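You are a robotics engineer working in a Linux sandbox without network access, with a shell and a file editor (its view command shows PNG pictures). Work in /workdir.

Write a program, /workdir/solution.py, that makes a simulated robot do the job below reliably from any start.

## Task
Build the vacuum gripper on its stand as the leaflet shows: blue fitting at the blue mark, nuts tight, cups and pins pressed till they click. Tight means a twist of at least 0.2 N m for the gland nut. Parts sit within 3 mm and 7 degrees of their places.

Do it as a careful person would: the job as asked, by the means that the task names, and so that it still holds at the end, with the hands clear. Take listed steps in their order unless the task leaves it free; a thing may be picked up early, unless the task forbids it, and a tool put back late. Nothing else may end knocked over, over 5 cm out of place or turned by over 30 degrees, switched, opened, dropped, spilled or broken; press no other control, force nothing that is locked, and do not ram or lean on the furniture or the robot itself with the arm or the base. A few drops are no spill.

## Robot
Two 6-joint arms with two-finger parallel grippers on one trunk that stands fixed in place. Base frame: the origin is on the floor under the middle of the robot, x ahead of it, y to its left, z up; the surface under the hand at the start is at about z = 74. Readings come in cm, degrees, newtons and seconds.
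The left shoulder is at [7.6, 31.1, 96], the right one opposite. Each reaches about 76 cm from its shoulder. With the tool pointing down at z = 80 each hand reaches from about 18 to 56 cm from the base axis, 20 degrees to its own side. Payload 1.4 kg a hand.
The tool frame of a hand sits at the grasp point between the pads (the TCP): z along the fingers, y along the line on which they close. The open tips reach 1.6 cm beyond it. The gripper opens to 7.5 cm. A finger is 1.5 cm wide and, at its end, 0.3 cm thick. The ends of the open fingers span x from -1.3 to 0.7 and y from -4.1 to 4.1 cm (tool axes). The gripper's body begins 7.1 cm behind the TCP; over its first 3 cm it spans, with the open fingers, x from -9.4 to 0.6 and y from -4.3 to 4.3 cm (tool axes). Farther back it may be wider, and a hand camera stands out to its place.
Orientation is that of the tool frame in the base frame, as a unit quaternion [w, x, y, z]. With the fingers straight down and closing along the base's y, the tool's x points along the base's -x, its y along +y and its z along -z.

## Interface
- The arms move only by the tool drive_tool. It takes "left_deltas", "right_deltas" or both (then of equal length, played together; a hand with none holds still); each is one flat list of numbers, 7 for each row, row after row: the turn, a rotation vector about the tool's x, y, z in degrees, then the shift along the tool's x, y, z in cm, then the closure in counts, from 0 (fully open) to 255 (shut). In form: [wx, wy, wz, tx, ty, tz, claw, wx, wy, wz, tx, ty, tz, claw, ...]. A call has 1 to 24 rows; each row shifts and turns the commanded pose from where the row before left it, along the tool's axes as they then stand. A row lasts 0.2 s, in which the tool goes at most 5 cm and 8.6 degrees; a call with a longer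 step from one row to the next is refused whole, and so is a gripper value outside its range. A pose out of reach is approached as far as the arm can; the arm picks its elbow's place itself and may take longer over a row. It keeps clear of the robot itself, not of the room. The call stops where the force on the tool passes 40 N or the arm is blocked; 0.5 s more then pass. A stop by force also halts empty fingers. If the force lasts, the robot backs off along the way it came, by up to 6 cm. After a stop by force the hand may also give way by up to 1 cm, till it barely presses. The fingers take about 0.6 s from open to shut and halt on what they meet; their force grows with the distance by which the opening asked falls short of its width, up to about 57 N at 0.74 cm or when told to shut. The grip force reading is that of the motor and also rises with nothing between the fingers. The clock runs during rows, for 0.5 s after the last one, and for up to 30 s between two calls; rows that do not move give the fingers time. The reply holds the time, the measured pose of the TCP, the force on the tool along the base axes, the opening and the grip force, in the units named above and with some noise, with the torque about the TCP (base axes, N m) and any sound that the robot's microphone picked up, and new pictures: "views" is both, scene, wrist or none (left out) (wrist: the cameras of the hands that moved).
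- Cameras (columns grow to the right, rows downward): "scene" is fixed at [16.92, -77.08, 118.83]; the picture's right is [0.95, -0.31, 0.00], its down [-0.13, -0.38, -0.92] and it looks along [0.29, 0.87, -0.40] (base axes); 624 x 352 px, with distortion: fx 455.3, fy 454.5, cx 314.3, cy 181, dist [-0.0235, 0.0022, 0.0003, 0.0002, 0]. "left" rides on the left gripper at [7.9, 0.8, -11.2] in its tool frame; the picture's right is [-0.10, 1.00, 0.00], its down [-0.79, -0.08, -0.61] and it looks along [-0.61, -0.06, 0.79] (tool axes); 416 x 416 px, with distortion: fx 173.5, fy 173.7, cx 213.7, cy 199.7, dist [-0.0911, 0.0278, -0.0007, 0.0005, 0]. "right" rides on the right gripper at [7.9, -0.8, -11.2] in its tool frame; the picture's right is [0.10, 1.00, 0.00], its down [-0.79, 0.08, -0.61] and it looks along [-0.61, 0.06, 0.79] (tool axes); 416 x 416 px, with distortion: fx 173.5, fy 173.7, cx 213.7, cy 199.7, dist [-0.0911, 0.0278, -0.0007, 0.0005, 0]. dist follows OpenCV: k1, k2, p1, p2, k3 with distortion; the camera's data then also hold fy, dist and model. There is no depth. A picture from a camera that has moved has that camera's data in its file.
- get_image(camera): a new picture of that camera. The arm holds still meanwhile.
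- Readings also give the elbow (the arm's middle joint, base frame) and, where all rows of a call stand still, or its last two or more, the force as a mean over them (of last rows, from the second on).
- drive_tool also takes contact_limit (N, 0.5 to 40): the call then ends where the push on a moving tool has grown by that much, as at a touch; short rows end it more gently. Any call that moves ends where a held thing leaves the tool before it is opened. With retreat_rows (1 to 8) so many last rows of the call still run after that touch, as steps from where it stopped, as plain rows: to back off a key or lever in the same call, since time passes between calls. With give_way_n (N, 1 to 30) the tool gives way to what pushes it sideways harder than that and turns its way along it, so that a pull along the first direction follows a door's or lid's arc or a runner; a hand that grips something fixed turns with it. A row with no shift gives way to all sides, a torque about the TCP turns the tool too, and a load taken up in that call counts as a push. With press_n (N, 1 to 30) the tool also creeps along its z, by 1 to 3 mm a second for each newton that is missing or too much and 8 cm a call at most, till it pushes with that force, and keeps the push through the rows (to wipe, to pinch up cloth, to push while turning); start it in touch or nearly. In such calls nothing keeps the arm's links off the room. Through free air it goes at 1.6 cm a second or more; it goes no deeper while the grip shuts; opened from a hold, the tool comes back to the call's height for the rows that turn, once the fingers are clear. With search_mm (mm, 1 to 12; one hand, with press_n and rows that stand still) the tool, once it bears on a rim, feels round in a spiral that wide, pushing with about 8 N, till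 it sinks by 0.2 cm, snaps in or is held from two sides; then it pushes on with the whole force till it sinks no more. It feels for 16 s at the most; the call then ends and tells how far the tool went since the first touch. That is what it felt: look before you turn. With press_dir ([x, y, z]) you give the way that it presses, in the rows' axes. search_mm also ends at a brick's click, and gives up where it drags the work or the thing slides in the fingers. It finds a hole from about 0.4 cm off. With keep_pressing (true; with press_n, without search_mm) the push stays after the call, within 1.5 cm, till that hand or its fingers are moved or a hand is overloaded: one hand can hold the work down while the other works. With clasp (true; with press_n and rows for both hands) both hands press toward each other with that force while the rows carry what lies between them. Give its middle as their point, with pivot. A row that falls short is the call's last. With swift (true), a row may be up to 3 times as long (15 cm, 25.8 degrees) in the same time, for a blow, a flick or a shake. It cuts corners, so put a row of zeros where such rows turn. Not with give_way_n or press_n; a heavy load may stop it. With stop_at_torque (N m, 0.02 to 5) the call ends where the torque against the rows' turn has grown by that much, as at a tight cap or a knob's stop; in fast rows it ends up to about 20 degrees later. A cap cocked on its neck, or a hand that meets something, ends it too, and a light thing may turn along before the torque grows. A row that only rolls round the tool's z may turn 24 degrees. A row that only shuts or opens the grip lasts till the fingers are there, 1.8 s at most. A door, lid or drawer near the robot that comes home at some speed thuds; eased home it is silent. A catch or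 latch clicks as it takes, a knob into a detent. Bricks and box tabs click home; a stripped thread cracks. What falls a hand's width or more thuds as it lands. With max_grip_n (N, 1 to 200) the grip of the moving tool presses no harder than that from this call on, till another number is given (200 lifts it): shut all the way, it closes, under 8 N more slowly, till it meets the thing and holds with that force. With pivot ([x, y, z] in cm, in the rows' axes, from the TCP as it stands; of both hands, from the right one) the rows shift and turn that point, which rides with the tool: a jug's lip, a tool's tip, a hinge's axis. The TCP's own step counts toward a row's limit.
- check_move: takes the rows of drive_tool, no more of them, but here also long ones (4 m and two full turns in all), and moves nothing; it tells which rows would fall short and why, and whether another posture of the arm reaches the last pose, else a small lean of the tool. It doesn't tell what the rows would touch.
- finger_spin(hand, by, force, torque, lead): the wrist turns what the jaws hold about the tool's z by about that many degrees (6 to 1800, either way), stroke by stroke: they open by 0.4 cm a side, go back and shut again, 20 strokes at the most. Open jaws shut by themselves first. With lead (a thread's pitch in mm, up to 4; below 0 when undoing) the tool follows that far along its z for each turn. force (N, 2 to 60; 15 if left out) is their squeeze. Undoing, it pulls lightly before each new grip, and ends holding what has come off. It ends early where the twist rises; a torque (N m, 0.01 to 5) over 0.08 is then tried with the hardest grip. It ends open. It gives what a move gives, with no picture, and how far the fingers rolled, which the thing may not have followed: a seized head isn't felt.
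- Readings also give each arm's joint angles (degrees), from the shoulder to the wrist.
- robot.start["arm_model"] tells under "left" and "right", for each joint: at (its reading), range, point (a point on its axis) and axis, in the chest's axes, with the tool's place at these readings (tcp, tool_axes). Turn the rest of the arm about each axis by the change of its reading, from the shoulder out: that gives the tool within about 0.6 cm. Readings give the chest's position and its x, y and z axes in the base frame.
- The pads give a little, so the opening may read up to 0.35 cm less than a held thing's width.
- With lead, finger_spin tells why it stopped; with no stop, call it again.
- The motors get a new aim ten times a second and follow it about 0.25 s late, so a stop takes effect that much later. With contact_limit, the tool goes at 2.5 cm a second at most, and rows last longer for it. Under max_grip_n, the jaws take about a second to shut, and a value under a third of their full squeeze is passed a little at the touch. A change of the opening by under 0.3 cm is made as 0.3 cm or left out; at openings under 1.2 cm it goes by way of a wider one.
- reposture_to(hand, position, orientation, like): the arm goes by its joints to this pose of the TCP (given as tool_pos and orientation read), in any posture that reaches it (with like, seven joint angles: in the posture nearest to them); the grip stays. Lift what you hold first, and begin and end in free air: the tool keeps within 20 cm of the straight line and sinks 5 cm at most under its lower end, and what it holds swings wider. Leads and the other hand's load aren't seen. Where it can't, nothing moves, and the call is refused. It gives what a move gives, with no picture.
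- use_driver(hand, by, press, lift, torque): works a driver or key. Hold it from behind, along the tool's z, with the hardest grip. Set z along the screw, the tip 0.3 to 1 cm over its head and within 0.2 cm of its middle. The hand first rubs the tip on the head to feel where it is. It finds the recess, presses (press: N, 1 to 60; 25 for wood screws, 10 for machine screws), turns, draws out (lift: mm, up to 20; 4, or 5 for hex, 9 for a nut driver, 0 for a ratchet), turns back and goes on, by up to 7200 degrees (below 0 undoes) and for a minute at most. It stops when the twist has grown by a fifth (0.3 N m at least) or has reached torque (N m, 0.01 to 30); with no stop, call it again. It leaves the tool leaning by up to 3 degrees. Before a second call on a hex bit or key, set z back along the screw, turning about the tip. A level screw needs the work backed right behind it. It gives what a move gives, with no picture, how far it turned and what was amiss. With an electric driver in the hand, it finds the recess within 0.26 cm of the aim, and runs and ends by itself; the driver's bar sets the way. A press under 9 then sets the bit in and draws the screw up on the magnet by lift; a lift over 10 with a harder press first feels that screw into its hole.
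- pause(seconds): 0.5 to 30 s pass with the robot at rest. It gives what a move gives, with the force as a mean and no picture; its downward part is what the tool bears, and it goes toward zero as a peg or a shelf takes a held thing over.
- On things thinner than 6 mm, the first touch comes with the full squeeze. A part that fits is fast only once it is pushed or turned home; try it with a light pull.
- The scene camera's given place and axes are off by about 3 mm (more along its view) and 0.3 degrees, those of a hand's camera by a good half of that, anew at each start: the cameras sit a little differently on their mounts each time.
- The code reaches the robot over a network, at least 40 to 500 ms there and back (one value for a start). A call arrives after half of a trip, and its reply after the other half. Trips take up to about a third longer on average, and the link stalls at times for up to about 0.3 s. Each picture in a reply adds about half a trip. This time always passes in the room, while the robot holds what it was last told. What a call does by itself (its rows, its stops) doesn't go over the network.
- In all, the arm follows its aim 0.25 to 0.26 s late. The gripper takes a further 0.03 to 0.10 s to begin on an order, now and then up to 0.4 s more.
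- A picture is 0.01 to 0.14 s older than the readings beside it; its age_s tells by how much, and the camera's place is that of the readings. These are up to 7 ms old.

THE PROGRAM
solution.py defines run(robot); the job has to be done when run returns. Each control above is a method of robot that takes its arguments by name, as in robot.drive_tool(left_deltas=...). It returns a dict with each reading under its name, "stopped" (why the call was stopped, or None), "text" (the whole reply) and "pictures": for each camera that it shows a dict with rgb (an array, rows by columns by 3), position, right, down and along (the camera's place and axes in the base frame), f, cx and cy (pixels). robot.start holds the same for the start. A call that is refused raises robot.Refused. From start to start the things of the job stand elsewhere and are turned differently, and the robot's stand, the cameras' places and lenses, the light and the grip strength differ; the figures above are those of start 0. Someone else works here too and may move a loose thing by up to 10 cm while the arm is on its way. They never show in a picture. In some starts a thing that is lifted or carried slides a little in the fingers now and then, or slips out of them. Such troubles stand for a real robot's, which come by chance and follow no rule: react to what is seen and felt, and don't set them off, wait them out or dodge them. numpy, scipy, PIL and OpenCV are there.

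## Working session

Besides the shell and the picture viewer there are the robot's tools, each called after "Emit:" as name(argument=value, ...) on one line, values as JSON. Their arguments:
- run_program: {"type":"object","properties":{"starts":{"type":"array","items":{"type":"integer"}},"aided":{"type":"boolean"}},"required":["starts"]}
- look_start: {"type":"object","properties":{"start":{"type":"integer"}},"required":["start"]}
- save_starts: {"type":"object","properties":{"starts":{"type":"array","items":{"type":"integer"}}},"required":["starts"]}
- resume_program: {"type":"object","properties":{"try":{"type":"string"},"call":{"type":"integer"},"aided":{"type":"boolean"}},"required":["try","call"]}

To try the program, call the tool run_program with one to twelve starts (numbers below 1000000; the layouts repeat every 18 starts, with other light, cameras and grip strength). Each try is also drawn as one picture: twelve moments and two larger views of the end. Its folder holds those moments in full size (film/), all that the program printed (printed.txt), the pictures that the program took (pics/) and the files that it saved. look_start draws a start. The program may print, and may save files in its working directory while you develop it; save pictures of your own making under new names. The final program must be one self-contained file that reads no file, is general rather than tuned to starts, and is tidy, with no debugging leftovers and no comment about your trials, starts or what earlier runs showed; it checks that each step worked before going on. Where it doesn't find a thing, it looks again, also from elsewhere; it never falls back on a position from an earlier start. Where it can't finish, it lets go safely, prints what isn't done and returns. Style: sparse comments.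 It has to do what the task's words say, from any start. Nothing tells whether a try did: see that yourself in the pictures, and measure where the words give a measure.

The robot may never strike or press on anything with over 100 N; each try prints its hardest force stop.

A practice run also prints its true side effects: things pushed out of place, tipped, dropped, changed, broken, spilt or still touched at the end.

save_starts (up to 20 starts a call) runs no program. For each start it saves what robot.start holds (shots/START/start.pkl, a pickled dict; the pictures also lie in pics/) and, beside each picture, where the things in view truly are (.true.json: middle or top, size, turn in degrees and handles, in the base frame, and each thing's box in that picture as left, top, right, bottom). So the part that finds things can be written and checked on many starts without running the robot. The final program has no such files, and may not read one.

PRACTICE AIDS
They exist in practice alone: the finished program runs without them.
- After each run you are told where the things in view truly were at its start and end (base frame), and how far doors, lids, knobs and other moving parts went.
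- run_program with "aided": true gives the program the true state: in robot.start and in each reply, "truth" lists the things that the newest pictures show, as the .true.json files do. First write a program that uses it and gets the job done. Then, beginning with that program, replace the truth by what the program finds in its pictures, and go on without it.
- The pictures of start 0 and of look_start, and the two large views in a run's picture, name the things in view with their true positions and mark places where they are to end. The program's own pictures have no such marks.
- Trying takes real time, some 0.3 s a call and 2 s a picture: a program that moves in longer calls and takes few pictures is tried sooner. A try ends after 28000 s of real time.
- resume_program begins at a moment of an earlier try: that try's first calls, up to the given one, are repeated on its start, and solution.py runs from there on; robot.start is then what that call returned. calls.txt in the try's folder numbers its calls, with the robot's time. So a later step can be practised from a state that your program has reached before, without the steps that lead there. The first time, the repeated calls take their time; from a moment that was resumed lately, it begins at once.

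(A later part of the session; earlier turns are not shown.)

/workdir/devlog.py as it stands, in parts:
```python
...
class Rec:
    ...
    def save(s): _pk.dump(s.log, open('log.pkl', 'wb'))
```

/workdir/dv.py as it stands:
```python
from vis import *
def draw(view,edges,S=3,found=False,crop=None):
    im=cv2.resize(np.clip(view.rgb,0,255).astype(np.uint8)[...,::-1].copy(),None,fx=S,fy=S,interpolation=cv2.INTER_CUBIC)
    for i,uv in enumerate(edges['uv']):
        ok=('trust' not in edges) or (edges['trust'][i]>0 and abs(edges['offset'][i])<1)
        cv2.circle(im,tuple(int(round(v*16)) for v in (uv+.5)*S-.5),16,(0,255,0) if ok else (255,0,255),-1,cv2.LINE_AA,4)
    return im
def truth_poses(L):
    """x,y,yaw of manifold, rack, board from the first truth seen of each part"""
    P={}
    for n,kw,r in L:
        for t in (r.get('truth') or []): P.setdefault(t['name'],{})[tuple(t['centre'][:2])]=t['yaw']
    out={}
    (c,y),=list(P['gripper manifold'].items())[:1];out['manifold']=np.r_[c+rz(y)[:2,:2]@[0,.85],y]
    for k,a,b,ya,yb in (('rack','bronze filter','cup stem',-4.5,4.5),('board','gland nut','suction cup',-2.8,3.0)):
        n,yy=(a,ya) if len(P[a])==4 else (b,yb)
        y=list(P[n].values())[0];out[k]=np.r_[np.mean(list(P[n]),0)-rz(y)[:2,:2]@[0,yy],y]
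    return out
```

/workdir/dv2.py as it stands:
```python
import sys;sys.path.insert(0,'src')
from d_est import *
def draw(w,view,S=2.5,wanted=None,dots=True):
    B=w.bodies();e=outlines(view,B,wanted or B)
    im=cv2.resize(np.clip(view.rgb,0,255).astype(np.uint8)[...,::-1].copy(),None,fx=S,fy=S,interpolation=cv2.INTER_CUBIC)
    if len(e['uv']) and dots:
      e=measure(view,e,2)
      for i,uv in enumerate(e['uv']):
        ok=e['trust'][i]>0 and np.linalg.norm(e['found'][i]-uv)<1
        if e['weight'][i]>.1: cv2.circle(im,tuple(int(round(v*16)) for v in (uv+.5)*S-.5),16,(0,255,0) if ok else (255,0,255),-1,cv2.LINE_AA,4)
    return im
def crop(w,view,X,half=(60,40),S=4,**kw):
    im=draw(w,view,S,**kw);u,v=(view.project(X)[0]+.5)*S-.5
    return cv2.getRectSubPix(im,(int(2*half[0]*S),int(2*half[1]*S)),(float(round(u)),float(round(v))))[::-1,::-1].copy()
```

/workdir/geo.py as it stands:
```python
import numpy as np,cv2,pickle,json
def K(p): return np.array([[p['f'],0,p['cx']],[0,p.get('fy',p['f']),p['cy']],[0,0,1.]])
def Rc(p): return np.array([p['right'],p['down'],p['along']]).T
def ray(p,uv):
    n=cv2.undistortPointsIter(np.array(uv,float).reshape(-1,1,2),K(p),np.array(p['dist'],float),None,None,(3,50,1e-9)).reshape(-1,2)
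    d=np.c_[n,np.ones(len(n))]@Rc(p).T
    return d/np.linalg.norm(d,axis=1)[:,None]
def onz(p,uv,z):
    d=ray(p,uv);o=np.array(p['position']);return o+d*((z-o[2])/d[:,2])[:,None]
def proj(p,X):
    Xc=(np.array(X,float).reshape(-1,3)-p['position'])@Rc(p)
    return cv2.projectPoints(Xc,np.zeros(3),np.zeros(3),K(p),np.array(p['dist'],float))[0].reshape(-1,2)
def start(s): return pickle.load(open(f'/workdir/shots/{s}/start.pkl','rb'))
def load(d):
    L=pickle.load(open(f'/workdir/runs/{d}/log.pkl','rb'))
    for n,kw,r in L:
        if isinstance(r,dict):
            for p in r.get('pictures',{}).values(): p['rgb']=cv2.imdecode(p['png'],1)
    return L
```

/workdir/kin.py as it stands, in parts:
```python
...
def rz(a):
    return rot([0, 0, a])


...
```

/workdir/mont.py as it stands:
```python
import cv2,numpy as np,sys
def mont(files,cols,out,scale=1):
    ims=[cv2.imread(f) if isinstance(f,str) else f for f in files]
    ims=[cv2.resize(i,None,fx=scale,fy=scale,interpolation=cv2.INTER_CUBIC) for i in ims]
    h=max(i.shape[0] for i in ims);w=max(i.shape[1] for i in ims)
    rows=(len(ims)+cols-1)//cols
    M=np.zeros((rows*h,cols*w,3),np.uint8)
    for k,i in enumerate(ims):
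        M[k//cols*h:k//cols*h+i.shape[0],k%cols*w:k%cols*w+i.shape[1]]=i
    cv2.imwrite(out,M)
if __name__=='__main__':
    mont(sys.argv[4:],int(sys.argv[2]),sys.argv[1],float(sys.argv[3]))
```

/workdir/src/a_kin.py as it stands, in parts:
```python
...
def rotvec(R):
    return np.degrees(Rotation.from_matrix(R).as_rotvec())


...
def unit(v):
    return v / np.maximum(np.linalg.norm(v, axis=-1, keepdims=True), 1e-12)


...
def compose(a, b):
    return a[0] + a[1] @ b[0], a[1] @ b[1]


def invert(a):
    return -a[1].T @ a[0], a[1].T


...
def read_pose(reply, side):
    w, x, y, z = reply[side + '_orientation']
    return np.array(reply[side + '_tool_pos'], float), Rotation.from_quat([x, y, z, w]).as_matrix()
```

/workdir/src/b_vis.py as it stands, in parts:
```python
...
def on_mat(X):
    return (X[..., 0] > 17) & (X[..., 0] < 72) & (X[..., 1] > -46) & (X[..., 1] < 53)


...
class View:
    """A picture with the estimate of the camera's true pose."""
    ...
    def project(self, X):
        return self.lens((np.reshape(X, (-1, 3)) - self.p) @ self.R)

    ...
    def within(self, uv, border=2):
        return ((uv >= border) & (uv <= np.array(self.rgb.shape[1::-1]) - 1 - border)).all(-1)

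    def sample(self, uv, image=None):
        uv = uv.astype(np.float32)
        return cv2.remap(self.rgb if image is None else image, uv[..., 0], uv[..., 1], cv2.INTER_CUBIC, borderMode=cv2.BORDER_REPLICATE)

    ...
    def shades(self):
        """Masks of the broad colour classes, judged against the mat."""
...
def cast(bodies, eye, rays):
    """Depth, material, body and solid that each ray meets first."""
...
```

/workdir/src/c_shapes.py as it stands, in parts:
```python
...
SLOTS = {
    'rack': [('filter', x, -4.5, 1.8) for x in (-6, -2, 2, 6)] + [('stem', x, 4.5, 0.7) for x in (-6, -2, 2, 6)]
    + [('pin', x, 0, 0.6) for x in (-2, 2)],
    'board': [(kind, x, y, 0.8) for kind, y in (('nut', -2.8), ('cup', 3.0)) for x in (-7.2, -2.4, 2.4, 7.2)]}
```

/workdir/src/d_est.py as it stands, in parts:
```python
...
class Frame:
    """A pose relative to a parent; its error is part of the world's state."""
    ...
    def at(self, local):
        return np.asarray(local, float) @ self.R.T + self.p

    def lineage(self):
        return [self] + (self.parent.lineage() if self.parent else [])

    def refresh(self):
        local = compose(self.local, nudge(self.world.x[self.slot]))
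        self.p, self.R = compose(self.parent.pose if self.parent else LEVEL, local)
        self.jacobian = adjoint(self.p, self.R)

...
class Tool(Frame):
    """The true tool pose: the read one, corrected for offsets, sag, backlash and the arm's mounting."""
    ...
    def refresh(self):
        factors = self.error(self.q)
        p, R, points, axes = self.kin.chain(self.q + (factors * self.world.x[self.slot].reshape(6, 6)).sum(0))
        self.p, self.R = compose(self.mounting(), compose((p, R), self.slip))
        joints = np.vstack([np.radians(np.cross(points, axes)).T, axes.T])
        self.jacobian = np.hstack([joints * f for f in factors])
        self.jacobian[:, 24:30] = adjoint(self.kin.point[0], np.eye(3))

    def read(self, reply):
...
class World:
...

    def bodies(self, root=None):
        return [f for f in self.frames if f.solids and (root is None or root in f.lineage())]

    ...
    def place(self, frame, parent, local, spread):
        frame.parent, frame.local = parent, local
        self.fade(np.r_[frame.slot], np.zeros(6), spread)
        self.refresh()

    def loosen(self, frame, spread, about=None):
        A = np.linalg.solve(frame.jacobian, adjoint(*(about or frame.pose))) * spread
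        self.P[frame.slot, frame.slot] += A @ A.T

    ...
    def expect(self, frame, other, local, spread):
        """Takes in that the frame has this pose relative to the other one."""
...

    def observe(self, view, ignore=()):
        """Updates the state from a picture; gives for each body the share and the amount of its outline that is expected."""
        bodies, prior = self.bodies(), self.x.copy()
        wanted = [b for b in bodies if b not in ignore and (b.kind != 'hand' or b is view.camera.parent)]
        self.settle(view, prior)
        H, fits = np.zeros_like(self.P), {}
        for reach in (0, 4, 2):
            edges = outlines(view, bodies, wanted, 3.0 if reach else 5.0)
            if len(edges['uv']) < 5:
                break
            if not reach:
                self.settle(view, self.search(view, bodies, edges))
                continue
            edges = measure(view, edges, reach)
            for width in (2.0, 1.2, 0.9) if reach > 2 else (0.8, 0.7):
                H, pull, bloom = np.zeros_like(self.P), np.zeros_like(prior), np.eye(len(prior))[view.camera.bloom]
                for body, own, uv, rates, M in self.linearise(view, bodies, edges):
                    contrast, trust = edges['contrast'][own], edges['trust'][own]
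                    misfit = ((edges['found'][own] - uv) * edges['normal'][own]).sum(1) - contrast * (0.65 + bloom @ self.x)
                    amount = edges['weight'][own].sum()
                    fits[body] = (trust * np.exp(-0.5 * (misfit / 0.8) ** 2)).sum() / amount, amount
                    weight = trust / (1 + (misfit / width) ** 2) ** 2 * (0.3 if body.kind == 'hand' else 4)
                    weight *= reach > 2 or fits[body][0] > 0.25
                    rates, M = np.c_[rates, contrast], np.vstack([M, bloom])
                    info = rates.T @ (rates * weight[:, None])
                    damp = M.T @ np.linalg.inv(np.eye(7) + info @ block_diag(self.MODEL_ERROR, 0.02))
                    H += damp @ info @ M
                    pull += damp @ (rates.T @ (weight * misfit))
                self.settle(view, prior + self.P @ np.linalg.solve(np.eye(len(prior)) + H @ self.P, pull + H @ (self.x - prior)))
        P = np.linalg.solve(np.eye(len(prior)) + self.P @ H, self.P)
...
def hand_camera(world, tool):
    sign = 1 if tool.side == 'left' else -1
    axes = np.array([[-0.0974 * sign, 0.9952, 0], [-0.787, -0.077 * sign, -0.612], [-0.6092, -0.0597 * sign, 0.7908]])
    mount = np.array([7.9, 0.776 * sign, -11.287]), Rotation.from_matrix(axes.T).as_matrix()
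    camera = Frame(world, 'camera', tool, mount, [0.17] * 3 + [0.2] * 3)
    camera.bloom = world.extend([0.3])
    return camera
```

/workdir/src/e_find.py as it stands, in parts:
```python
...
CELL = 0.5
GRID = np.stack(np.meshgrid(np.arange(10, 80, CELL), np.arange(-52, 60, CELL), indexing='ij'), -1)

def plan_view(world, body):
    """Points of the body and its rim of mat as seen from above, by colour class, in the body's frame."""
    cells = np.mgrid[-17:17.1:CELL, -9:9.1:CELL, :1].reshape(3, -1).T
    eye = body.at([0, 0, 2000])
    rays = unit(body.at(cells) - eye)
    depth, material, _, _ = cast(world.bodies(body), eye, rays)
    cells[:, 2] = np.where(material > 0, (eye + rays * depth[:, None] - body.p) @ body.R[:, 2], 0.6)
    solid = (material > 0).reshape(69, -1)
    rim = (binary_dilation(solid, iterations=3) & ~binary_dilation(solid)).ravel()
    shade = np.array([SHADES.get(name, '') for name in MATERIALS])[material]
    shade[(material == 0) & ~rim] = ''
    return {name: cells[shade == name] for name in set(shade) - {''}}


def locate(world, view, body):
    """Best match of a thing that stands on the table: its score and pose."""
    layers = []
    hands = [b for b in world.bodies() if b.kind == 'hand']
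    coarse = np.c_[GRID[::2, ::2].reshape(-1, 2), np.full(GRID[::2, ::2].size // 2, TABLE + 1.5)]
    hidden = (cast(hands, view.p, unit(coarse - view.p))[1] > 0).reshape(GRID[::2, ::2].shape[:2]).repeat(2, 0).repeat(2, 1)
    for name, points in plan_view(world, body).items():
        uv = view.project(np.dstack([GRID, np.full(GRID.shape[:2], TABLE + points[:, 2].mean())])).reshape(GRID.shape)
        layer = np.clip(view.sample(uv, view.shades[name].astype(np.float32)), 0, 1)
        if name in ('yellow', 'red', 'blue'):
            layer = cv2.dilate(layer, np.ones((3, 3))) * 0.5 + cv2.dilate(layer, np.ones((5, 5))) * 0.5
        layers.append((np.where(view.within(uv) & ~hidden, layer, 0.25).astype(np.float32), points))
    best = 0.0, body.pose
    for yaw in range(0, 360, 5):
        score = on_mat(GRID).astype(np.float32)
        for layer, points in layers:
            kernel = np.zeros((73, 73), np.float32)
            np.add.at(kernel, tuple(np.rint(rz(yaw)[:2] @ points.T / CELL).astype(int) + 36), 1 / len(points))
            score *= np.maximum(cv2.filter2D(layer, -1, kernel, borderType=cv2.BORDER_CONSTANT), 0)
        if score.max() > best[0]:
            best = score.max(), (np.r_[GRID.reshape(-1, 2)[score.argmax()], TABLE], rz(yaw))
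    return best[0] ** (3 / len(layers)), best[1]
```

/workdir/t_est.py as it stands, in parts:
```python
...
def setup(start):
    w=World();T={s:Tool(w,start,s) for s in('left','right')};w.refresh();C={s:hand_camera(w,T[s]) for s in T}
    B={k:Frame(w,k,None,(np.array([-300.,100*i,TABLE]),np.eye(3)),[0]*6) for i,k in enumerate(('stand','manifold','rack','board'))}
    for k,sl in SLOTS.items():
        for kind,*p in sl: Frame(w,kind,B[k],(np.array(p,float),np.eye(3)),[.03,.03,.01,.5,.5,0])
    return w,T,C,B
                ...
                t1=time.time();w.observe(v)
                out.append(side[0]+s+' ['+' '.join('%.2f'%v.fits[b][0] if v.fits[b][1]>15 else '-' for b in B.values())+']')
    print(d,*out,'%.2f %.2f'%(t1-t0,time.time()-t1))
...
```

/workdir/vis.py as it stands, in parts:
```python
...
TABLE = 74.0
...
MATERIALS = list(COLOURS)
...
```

View /workdir/v/a.png

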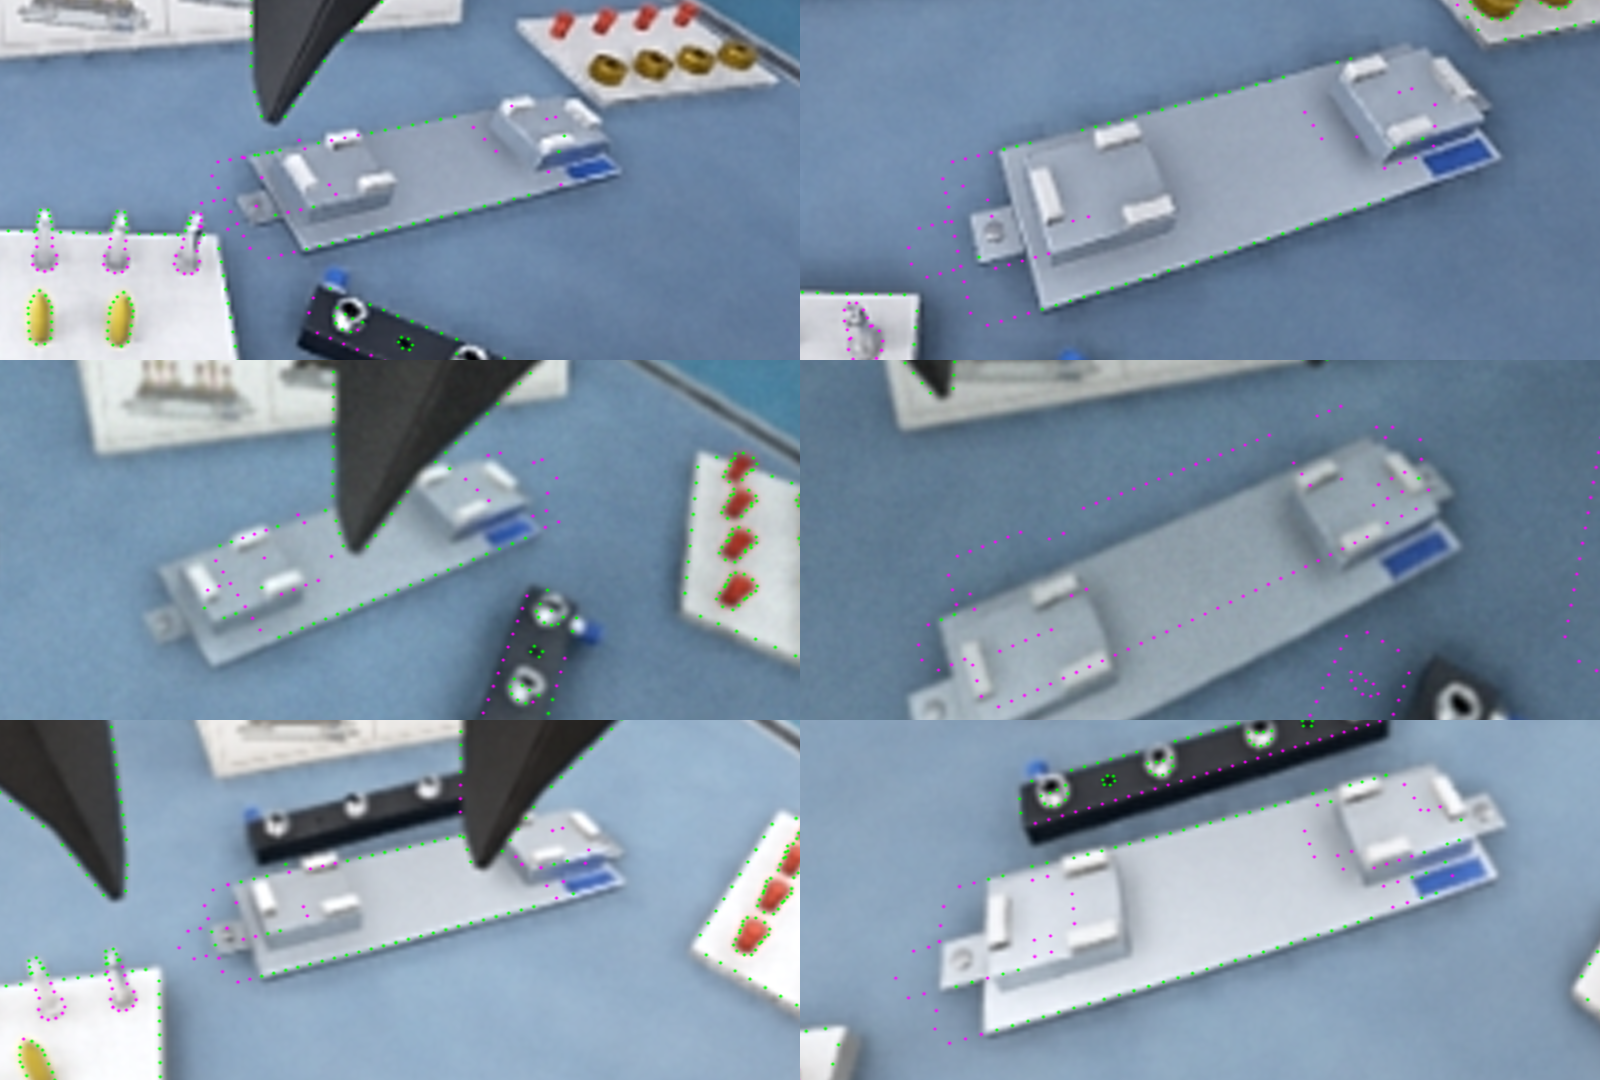

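```bash
cd /workdir && export OMP_NUM_THREADS=1 && python - <<'E'
s=open('src/d_est.py').read()
s=s.replace("""    def bodies(self""","""    def save(self):
        return self.x.copy(), self.P.copy(), [(f.parent, f.local) for f in self.frames]

    def restore(self, saved):
        self.x, self.P = saved[0].copy(), saved[1].copy()
        for frame, link in zip(self.frames, saved[2]):
            frame.parent, frame.local = link
        self.refresh()

    def bodies(self""")
s=s.replace("""                    amount = edges['weight'][own].sum()
                    fits[body] = (trust * np.exp(-0.5 * (misfit / 0.8) ** 2)).sum() / amount, amount
""","""                    amount = (edges['weight'][own] ** 2).sum()
                    fits[body] = (trust * np.exp(-0.5 * (misfit / 0.8) ** 2)) @ edges['weight'][own] / amount, amount
""")
open('src/d_est.py','w').write(s)
s=open('src/e_find.py').read()
s+='''

def agreement(view, bodies):
    share, amount = np.array([view.fits[b] for b in bodies] + [(0, 1e-6)]).T
    return share @ amount / amount.sum()


def acquire(world, view, body):
    """Finds a thing on the table afresh; keeps the result only where its whole outline fits."""
    score, pose = locate(world, view, body)
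    saved, best = world.save(), (0.75, None, None)
    for along in (0, -1.2, 1.2, -2.4, 2.4) if score > 0.4 else ():
        world.restore(saved)
        world.place(body, None, (pose[0] + pose[1][:, 0] * along, pose[1]), [1.5, 1.5, 0.01, 0.03, 0.03, 5])
        world.observe(view)
        world.observe(view)
        fit = min(view.fits[body][0], agreement(view, [b for b in world.bodies(body) if b.kind != 'stem']))
        ends = np.array([[x, y, 1.0] for x in (0.9, -0.9) for y in (0.8, -0.8)]) * body.solids[0].points.max(0)
        if fit > best[0] and in_sight(world, view, body.at(ends)).sum() >= 3:
            best = fit, world.save(), view.fits
    world.restore(best[1] or saved)
    view.p, view.R = view.camera.pose
    view.fits = best[2] or defaultdict(lambda: (0.0, 0.0))
    return best[1] is not None


def in_sight(world, view, X):
    hands = [b for b in world.bodies() if b.kind == 'hand']
    return view.within(view.project(X)) & (cast(hands, view.p, unit(np.reshape(X, (-1, 3)) - view.p))[1] == 0)
'''
s=s.replace("""    hands = [b for b in world.bodies() if b.kind == 'hand']
    coarse =""","    coarse =").replace("hidden = (cast(hands, view.p, unit(coarse - view.p))[1] > 0)","seen = in_sight(world, view, coarse)").replace("& ~hidden","& seen")
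open('src/e_find.py','w').write(s)
s=open('t_est.py').read()
a=s.index("                        sc,pose");b=s.index("                t1=")
s=s[:a]+"                        if acquire(w,v,b): known.add(k);s+=k[0].upper()\n"+s[b:]
s=s.replace("'%.2f'%v.fits[b][0]","'%d'%(100*v.fits[b][0])")
open('t_est.py','w').write(s)
E
time (python t_est.py 006_start{19,20,21,22,27,28} > o1.txt & python t_est.py 006_start{29,30,32,33,34,35} > o2.txt; wait; cat o1.txt o2.txt | sed 's/array//g')
```

```text
006_start19 lSR [93 - 99 -] lB [96 - - 94] l [97 - - -] l [93 - 98 -] r [95 - - 98] r [92 - 95 98] r [93 - - -] r [96 - - -] 0.44 0.07
     ('stand', ([ 41.96,   2.68, -90.12])) ('manifold', ([-323.66,   91.22,  -98.  ])) ('rack', ([ 0.17,  0.24, -0.62])) ('board', ([ 0.03,  0.04, -0.59])) [0.74] [0.08]
006_start20 lS [93 - - -] lB [96 - - 96] l [98 - - 97] l [95 - - -] rM [74 87 - 63] rR [67 92 98 54] r [69 92 - 59] r [59 90 - 66] 0.00 0.10
     ('stand', ([ 42.68,   8.95, -89.52])) ('manifold', ([ 1.09, -0.67,  0.65])) ('rack', ([ 0.75, -0.8 ,  0.48])) ('board', ([1.17, 1.4 , 0.24])) [0.56] [-0.22]
006_start21 lSMRB [89 87 98 -] l [93 87 95 -] l [95 80 98 88] l [96 88 93 -] r [92 74 - 97] r [92 50 95 96] r [97 65 99 96] r [95 - - 98] 0.00 0.18
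     ('stand', ([ 46.59,  -2.52, -90.29])) ('manifold', ([-0.26,  0.03, -0.2 ])) ('rack', ([-0.13,  0.  , -0.29])) ('board', ([-0.32, -0.2 , -0.76])) [-0.21] [0.12]
006_start22 lSMRB [93 78 99 -] l [94 68 - 87] l [96 - - 89] l [97 - 99 -] r [93 - - 97] r [91 42 98 98] r [92 - - 98] r [91 - - 98] 0.00 0.10
     ('stand', ([ 42.65,   8.05, -89.76])) ('manifold', ([0.81, 0.37, 0.14])) ('rack', ([0.69, 0.47, 0.71])) ('board', ([0.93, 0.41, 0.02])) [-0.1] [0.08]
006_start27 lSRB [88 - 98 93] lM [0 86 0 5] l [1 1 - 9] l [49 0 2 -] r [30 29 - 1] r [17 0 5 0] r [3 8 - 0] r [2 - - 1] 0.00 0.11
     ('stand', ([ 50.3 ,  10.41, -77.3 ])) ('manifold', ([-1.18, -1.93, 12.96])) ('rack', ([-2.31, -0.39, 12.68])) ('board', ([ 9.69,  0.54, 12.56])) [0.6] [0.16]
006_start28 lSRB [92 - 97 99] lM [94 78 99 97] l [96 85 98 97] l [96 79 99 -] r [93 75 - 98] r [91 77 99 98] r [92 71 - 98] r [91 80 - 98] 0.00 0.12
     ('stand', ([ 51.23,   2.01, -89.93])) ('manifold', ([-0.55, -0.43, -0.24])) ('rack', ([-0.64, -0.42,  0.11])) ('board', ([-0.59, -0.58,  0.58])) [-0.1] [0.21]
006_start29 lSMRB [91 92 98 97] l [93 82 98 94] l [94 70 89 -] l [94 86 99 -] r [90 76 98 98] r [90 72 98 97] r [90 60 99 98] r [91 - - 98] 0.00 0.12
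     ('stand', ([ 46.86,  -1.91, -89.41])) ('manifold', ([-0.16,  0.45,  0.77])) ('rack', ([-0.15,  0.61,  0.64])) ('board', ([0.2 , 0.34, 0.35])) [0.26] [0.63]
006_start30 lSMR [81 81 99 -] lB [89 79 98 95] l [94 72 98 -] l [92 84 98 -] r [90 43 - 98] r [92 56 - 98] r [95 34 97 99] r [94 54 - 98] 0.00 0.11
     ('stand', ([ 46.61,  -2.81, -90.04])) ('manifold', ([-0.22, -0.39,  0.42])) ('rack', ([-0.19, -0.3 , -0.24])) ('board', ([-0.23, -0.44,  0.1 ])) [0.23] [0.18]
006_start32 lMRB [- 90 89 95] lS [93 84 99 95] l [95 85 98 90] l [91 91 98 -] r [87 82 - 98] r [91 84 - 97] r [93 77 - 98] r [89 - - 98] 0.00 0.10
     ('stand', ([ 57.04,   7.46, -89.82])) ('manifold', ([ 0.19, -0.15, -0.39])) ('rack', ([ 0.2 , -0.09,  0.61])) ('board', ([ 0.28, -0.22, -0.27])) [-0.02] [0.37]
006_start33 lSRB [94 - 99 98] l [97 - - 97] lM [96 86 - 97] l [93 80 98 -] r [80 65 - 97] r [87 72 - 97] r [89 68 - 98] r [79 79 - 98] 0.00 0.11
     ('stand', ([ 52.58,  12.65, -89.8 ])) ('manifold', ([0.77, 0.25, 0.45])) ('rack', ([0.63, 0.24, 0.41])) ('board', ([0.85, 0.03, 0.12])) [0.28] [1.13]
006_start34 lSMRB [88 82 99 91] l [94 89 - 97] l [95 86 98 96] l [91 74 98 -] r [90 88 - 98] r [94 86 - 98] r [95 47 - 98] r [92 - - 98] 0.00 0.11
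     ('stand', ([ 51.46,  12.76, -89.66])) ('manifold', ([-0.32,  0.17,  0.64])) ('rack', ([-0.48,  0.31,  0.61])) ('board', ([-0.27,  0.08,  0.2 ])) [0.32] [0.03]
006_start35 lSR [90 - 97 -] lMB [91 76 98 98] l [94 - 98 -] l [92 - 94 -] r [92 75 - 98] r [93 43 98 -] r [97 66 98 -] r [92 - - 99] 0.00 0.10
     ('stand', ([ 42.43,  -7.8 , -90.4 ])) ('manifold', ([ 0.6 , -0.13, -0.01])) ('rack', ([ 0.82, -0.15, -0.02])) ('board', ([ 0.38, -0.34, -0.53])) [0.71] [0.53]
real	1m1.043s
user	1m50.567s
sys	0m0.228s
```

```bash
cd /workdir && export OMP_NUM_THREADS=1 && cat > t2.py <<'E'
from t_est import *
from dv2 import *
from mont import mont
ims=[]
for d,idx in (('006_start27',1),('006_start20',4)):
    L=geo.load(d);w,T,C,B=setup(L[0][2]);known=set();i=0
    for n,kw,r in L[1:]:
        for t in T.values(): t.read(r)
        w.refresh()
        for side in r['pictures']:
            v=View(r['pictures'][side],C[side])
            if i==idx:
                ims.append(draw(w,v,2)[:520][::-1,::-1]);print(w.x[T[side].slot].reshape(6,6)[[0,4]],np.sqrt(np.diag(w.P))[T[side].slot][:6])
            w.observe(v)
            if i==idx:
                ims.append(draw(w,v,2)[:520][::-1,::-1]);print(w.x[T[side].slot].reshape(6,6)[[0,4]],[v.fits[b] for b in B.values()])
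            for k,b in B.items():
                if k not in known and i<idx and acquire(w,v,b): known.add(k)
            i+=1
mont(ims,2,'v/a.png')
E
python t2.py
```

```text
[[-0.    0.19  0.06  2.4  -0.14  3.9 ]
 [ 0.21 -0.15  0.25  0.06  0.39  0.  ]] [0.29 0.46 0.46 0.69 0.57 1.27]
[[-0.    0.19  0.06  2.4  -0.14  3.9 ]
 [ 0.21 -0.15  0.25  0.06  0.39  0.  ]] [(np.float64(0.009866312547514102), np.float64(71.005)), (0.0, 0.0), (np.float64(0.0), np.float64(16.515)), (np.float64(0.020520566486192614), np.float64(21.7975))]
[[0. 0. 0. 0. 0. 0.]
 [0. 0. 0. 0. 0. 0.]] [0.3 0.5 0.5 1.8 1.  3. ]
[[ 0.11  0.03 -0.23 -2.21 -0.8  -3.66]
 [ 0.42  0.3   0.14  0.02  0.13  0.  ]] [(np.float64(0.9374921508265567), np.float64(41.3125)), (0.0, 0.0), (0.0, 0.0), (np.float64(0.987688787272897), np.float64(43.602500000000006))]/workdir/t2.py:13: RuntimeWarning: invalid value encountered in sqrt
  ims.append(draw(w,v,2)[:520][::-1,::-1]);print(w.x[T[side].slot].reshape(6,6)[[0,4]],np.sqrt(np.diag(w.P))[T[side].slot][:6])
```

View /workdir/v/a.png

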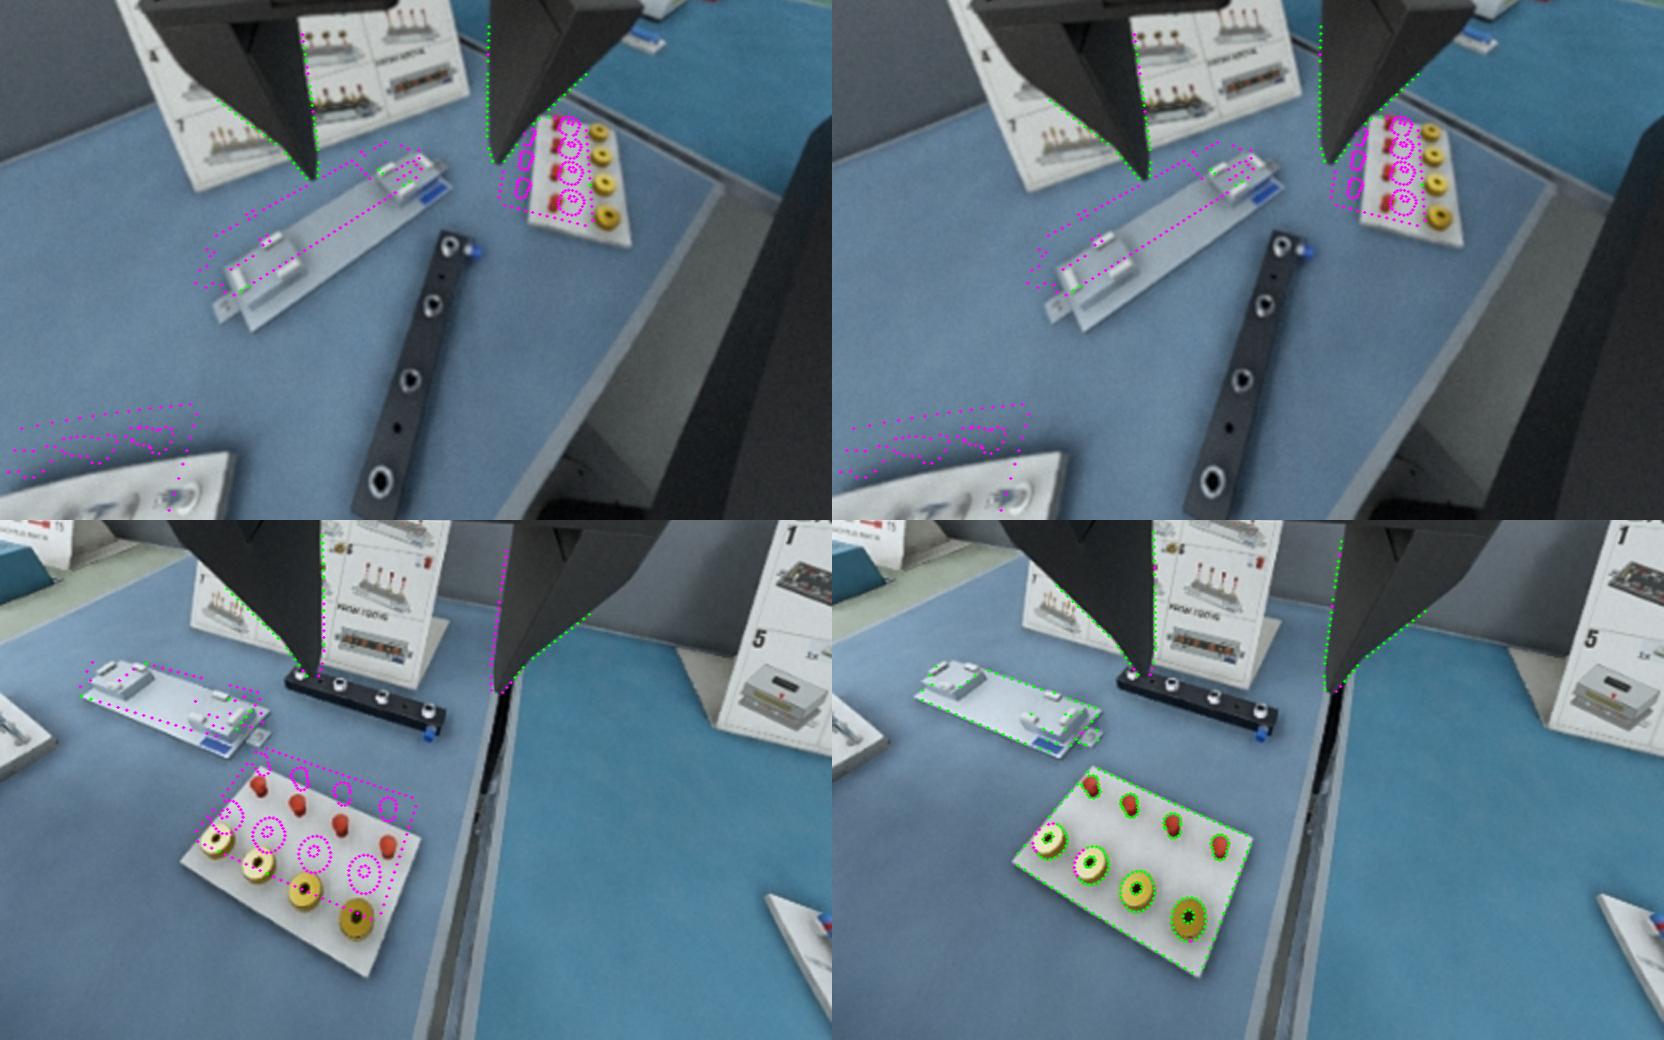

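```bash
cd /workdir && export OMP_NUM_THREADS=1 && python - <<'E'
s=open('src/e_find.py').read()
a=s.index('def plan_view')
s=s[:a]+'''class Bench(World):
    """The things of the job, and the ways to find them in pictures."""

    def __init__(self, start):
        super().__init__()
        self.tools = {side: Tool(self, start, side) for side in ('left', 'right')}
        self.refresh()
        self.cameras = {side: hand_camera(self, tool) for side, tool in self.tools.items()}
        self.large = [Frame(self, kind, None, (np.array([-500.0, 100 * i, TABLE]), np.eye(3)), [0] * 6)
                      for i, kind in enumerate(('stand', 'rack', 'board', 'manifold'))]
        self.stand, self.rack, self.board, self.manifold = self.large
        self.parts = [Frame(self, kind, tray, (np.array(p, float), np.eye(3)), [0.03, 0.03, 0.01, 0.5, 0.5, 0])
                      for tray in (self.rack, self.board) for kind, *p in SLOTS[tray.kind]]
        self.missing = set(self.large)

    def read(self, reply):
        for tool in self.tools.values():
            tool.read(reply)
        self.refresh()

    def in_sight(self, view, X):
        rays = unit(np.reshape(X, (-1, 3)) - view.p)
        return view.within(view.project(X)) & (cast(list(self.tools.values()), view.p, rays)[1] == 0)

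    def plan_view(self, body):
        """Points of the body and of a rim of mat as seen from above, by colour class, in the body's frame."""
        cells = np.mgrid[-17:17.1:CELL, -9:9.1:CELL, :1].reshape(3, -1).T
        eye = body.at([0, 0, 2000])
        rays = unit(body.at(cells) - eye)
        depth, material, _, _ = cast(self.bodies(body), eye, rays)
        cells[:, 2] = np.where(material > 0, (eye + rays * depth[:, None] - body.p) @ body.R[:, 2], 0.6)
        solid = (material > 0).reshape(69, -1)
        rim = (binary_dilation(solid, iterations=3) & ~binary_dilation(solid)).ravel()
        shade = np.array([SHADES.get(name, '') for name in MATERIALS])[material]
        shade[(material == 0) & ~rim] = ''
        return {name: cells[shade == name] for name in set(shade) - {''}}

    def locate(self, view, body):
        """Best colour match of a thing that stands on the table: its score and pose."""
        coarse = GRID[::2, ::2]
        seen = self.in_sight(view, np.dstack([coarse, np.full(coarse.shape[:2], TABLE + 1.5)]))
        seen = seen.reshape(coarse.shape[:2]).repeat(2, 0).repeat(2, 1)
        layers, best = [], (0.0, body.pose)
        for name, points in self.plan_view(body).items():
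            uv = view.project(np.dstack([GRID, np.full(GRID.shape[:2], TABLE + points[:, 2].mean())])).reshape(GRID.shape)
            layer = np.clip(view.sample(uv, view.shades[name].astype(np.float32)), 0, 1)
            if name in ('yellow', 'red', 'blue'):
                layer = (cv2.dilate(layer, np.ones((3, 3))) + cv2.dilate(layer, np.ones((5, 5)))) / 2
            layers.append((np.where(view.within(uv) & seen, layer, 0.25).astype(np.float32), points))
        for yaw in range(0, 360, 5):
            score = on_mat(GRID).astype(np.float32)
            for layer, points in layers:
                kernel = np.zeros((73, 73), np.float32)
                np.add.at(kernel, tuple(np.rint(rz(yaw)[:2] @ points.T / CELL).astype(int) + 36), 1 / len(points))
                score *= np.maximum(cv2.filter2D(layer, -1, kernel, borderType=cv2.BORDER_CONSTANT), 0)
            if score.max() > best[0]:
                best = score.max(), (np.r_[GRID.reshape(-1, 2)[score.argmax()], TABLE], rz(yaw))
        return best[0] ** (3 / len(layers)), best[1]

    def agreement(self, view, *bodies):
        share, amount = np.array([view.fits[b] for b in self.bodies() if b.kind != 'stem' and set(bodies) & set(b.lineage())]).T
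        return share @ amount / max(amount.sum(), 1e-6)

    def acquire(self, view, body):
        """Finds a thing on the table afresh; keeps the result only where its whole outline fits."""
        score, (p, R) = self.locate(view, body)
        saved, best = self.save(), (0.72, None, view.fits)
        corners = np.array([[x, y, 1.0] for x in (0.9, -0.9) for y in (0.8, -0.8)]) * body.solids[0].points.max(0)
        for along in (0, -1.2, 1.2, -2.4, 2.4) if score > 0.35 else ():
            self.restore(saved)
            self.place(body, None, (p + R[:, 0] * along, R), [10, 10, 0.01, 0.03, 0.03, 30])
            self.expect(body, view.camera, compose(invert(view.camera.pose), body.pose), [1.2, 1.2, 99, 99, 99, 4])
            self.observe(view)
            self.observe(view)
            fit = min(view.fits[body][0], self.agreement(view, body)) + 0.1 * (body is self.manifold)
            if fit > best[0] and self.in_sight(view, body.at(corners)).sum() >= 3:
                best = fit, self.save(), view.fits
        self.restore(best[1] or saved)
        view.p, view.R, view.fits = *view.camera.pose, best[2]
        if best[1]:
            self.missing.discard(body)

    def digest(self, view):
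        """Takes a picture in. A thing that is not where it was is sought nearby, else marked as missing."""
        saved = self.save()
        self.observe(view, self.missing)
        shown = sorted((b for b in self.large if view.fits[b][1] > 20), key=lambda b: -view.fits[b][1])
        for body in [b for b in shown if not b.parent]:
            if self.agreement(view, *shown) > 0.55:
                break
            self.restore(saved)
            view.p, view.R = view.camera.pose
            score, pose = self.locate(view, body)
            if score > 0.35:
                self.expect(body, view.camera, compose(invert(view.camera.pose), pose), [1, 1, 99, 99, 99, 4])
            self.observe(view, self.missing)
        for body in shown:
            if body is not self.stand and not body.parent and self.agreement(view, body) < 0.4:
                self.restore(saved)
                self.loosen(body, [1, 1, 0, 0, 0, 5])
                self.observe(view, self.missing)
                if self.agreement(view, body) < 0.7:
                    self.missing.add(body)
                    self.restore(saved)
                    self.observe(view, self.missing)
'''
open('src/e_find.py','w').write(s)
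s=open('src/d_est.py').read()
s=s.replace("def observe(self, view, ignore=()):","def observe(self, view, ignore=frozenset()):").replace("if b not in ignore and (","if not ignore & set(b.lineage()) and (")
open('src/d_est.py','w').write(s)
E
cat > t_est.py <<'E'
import sys,time;sys.path.insert(0,'src')
from e_find import *
import geo,glob
from dv import truth_poses
np.set_printoptions(precision=2,suppress=True,linewidth=200)
if __name__=='__main__':
  for d in sys.argv[1:]:
    L=geo.load(d);TP=truth_poses(L);w=Bench(L[0][2]);out=[]
    for n,kw,r in L[1:]:
        if 'left_tool_pos' not in r: continue
        w.read(r)
        for side in w.tools:
            if side in r['pictures']:
                v=View(r['pictures'][side],w.cameras[side]);m=set(w.missing);w.digest(v)
                s=''.join('!'+b.kind[0] for b in w.missing-m);m=set(w.missing)
                for b in w.large:
                    if b in w.missing: w.acquire(v,b)
                s+=''.join(b.kind[0].upper() for b in m-w.missing)
                out.append(side[0]+s+'['+' '.join('%d'%(100*v.fits[b][0]) if v.fits[b][1]>15 else '-' for b in w.large)+']')
    print(d,*out)
    print('    ',*[np.r_[b.p[:2],rotvec(b.R)[2]]-TP.get(b.kind,0) for b in w.large],*[w.x[t.slot][[3,5]] for t in w.tools.values()])
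E
time (python t_est.py 006_start{19,20,21,22,27,28} > o1.txt & python t_est.py 006_start{29,30,32,33,34,35} > o2.txt; wait; cat o1.txt o2.txt | sed 's/array//g')
```

```text
006_start19 lRS[94 99 - -] lB[96 - 94 -] l[97 - - -] l[93 98 - -] r[95 - 98 -] r[92 95 98 -] r[93 - - -] r[96 - - -]
     [ 41.99   2.52 -90.16] [ 0.22  0.07 -0.66] [ 0.07 -0.08 -0.63] [-523.66  291.22  -98.  ] [-1.14 -1.52] [0.46 4.83]
006_start20 lMS[92 - - 70] lB[96 - 95 68] l[97 - 97 75] l[95 - - 75] r[94 - 98 86] rR[94 98 99 90] r[96 - 99 92] r[93 - 98 90]
     [ 42.82   7.97 -89.43] [0.8  0.31 0.74] [1.27 0.29 0.36] [1.3  0.55 0.86] [-3.43 -2.08] [-1.6 -3.5]
006_start21 lBMSR[89 98 - 86] l[93 96 - 86] l[95 98 88 79] l[95 93 - 86] r[92 - 97 74] r[92 98 96 50] r[97 99 96 65] r[95 - 98 -]
     [ 46.62  -2.87 -90.43] [-0.05 -0.33 -0.41] [-0.36 -0.57 -0.89] [-0.22 -0.3  -0.29] [0.47 0.72] [0.3  0.58]
006_start22 lRBMS[93 99 - 76] l[92 - 88 65] l[95 - 89 -] l[97 98 - -] r[94 - 97 -] r[90 98 98 44] r[92 - 98 -] r[91 - 99 -]
     [ 42.64   7.97 -89.84] [0.67 0.45 0.64] [ 0.87  0.3  -0.06] [0.75 0.27 0.  ] [ 0.4  -2.39] [-3.71  2.21]
006_start27 lSRB[88 98 93 -] lM[90 99 92 83] l[90 - 91 40] l[81 95 - 66] r[87 - 98 72] r[89 97 98 67] r!m[91 - 96 -] r[87 - 99 -]
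     [ 45.92   8.45 -89.77] [-1.15  1.19  0.34] [-0.91  0.69  0.17] [-0.92  0.83  0.45] [ 3.6  -7.76] [1.57 6.  ]
006_start28 lRBS[92 97 99 -] lM[95 99 97 77] l[97 98 97 85] l[96 99 - 80] r[93 - 98 75] r[92 99 98 79] r[92 - 98 71] r[91 - 98 80]
     [ 51.62   2.37 -89.79] [-0.3  -0.1   0.24] [-0.15 -0.24  0.72] [-0.18 -0.06 -0.11] [0.71 8.34] [-0.39  0.21]
006_start29 lBRSM[91 99 98 88] l[94 98 95 80] l[93 90 - 77] l[93 99 - 83] r[89 97 98 76] r[92 98 98 73] r[91 98 98 65] r[90 - 98 -]
     [ 46.48  -2.15 -89.56] [-0.51  0.45  0.5 ] [-0.23  0.17  0.21] [-0.48  0.26  0.54] [ 1.01 -3.64] [ 1.07 -1.66]
006_start30 lSRM[78 99 - 74] lB[89 99 95 77] l[93 98 - 69] l[91 98 - 83] r[92 - 97 41] r[92 - 98 56] r!m[96 97 98 -] r[94 - 99 -]
     [ 46.79  -2.59 -89.99] [-0.04 -0.06 -0.18] [-0.02 -0.22  0.16] [-0.02 -0.21  0.48] [0.87 1.67] [-1.   -2.25]
006_start32 lBMSR[91 91 95 87] l[95 98 95 81] l[95 98 91 84] l[90 99 - 89] r[86 - 98 83] r[90 - 97 83] r[91 96 98 76] r[88 - 98 -]
     [ 57.23   7.44 -89.68] [ 0.3  -0.09  0.79] [ 0.53 -0.1  -0.17] [ 0.35 -0.05 -0.22] [3.28 1.89] [-5.9  -2.69]
006_start33 lRBS[94 99 98 -] lM[97 - 98 84] l[95 - 97 85] l[93 98 - 79] r[80 - 97 64] r[87 - 97 71] r[89 - 98 69] r[80 - 98 74]
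     [ 52.74  12.68 -89.83] [0.82 0.29 0.37] [0.99 0.07 0.04] [0.95 0.18 0.42] [-0.01 -0.85] [-4.12  2.99]
006_start34 lMSRB[88 99 91 78] l[94 - 97 86] l[95 98 96 83] l[92 98 - 72] r[90 - 98 88] r[94 - 98 85] r[95 - 99 47] r[93 - 98 -]
     [ 51.54  12.73 -89.72] [-0.38  0.32  0.56] [-0.24  0.04  0.13] [-0.26  0.15  0.59] [1.06 1.67] [0.38 0.49]
006_start35 lSR[90 97 - -] lMB[91 96 98 72] l[94 98 - -] l[92 94 - -] r[92 - 97 74] r[92 98 - 42] r[97 97 - 66] r[92 - 99 -]
     [ 42.36  -8.08 -90.57] [ 0.85 -0.44 -0.17] [ 0.24 -0.65 -0.69] [ 0.55 -0.38 -0.19] [-1.78 -2.64] [-0.95 -0.1 ]
real	1m17.303s
user	2m24.955s
sys	0m0.162s
```

```bash
cd /workdir && export OMP_NUM_THREADS=1 && cat > t2.py <<'E'
from t_est import *
from mont import mont
ims=[]
for s in range(18):
    r=geo.start(s);p=r['pictures']['scene']
    for side in('left','right'):
        tp,tR=read_pose(r,side);c=geo.proj(p,tp+tR@[0,0,-9])[0];d=tp-p['position'];sv=abs(unit(d)@tR[:,1])
        if 60<c[0]<560 and 40<c[1]<320 and sv>.8 and np.linalg.norm(d)<95:
            S=np.linalg.norm(d)/25;im=cv2.resize(p['rgb'][...,::-1],None,fx=S,fy=S,interpolation=cv2.INTER_CUBIC);im=(255*(im/255)**.6).astype(np.uint8)
            for x in range(-10,13,2):
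                for z in range(-20,3,2):
                    u=(geo.proj(p,tp+tR@[x,0,z])[0])*S;cv2.circle(im,tuple(int(v) for v in u),2 if (x%10,z%10)==(0,0) else 1,(0,0,255) if x==0 or z==0 else (0,255,0),-1)
            ims.append(cv2.getRectSubPix(im,(520,480),tuple(float(v) for v in c*S)))
print(len(ims));mont(ims[:3],3,'v/a.png')
E
python t2.py
```

```text
8
```

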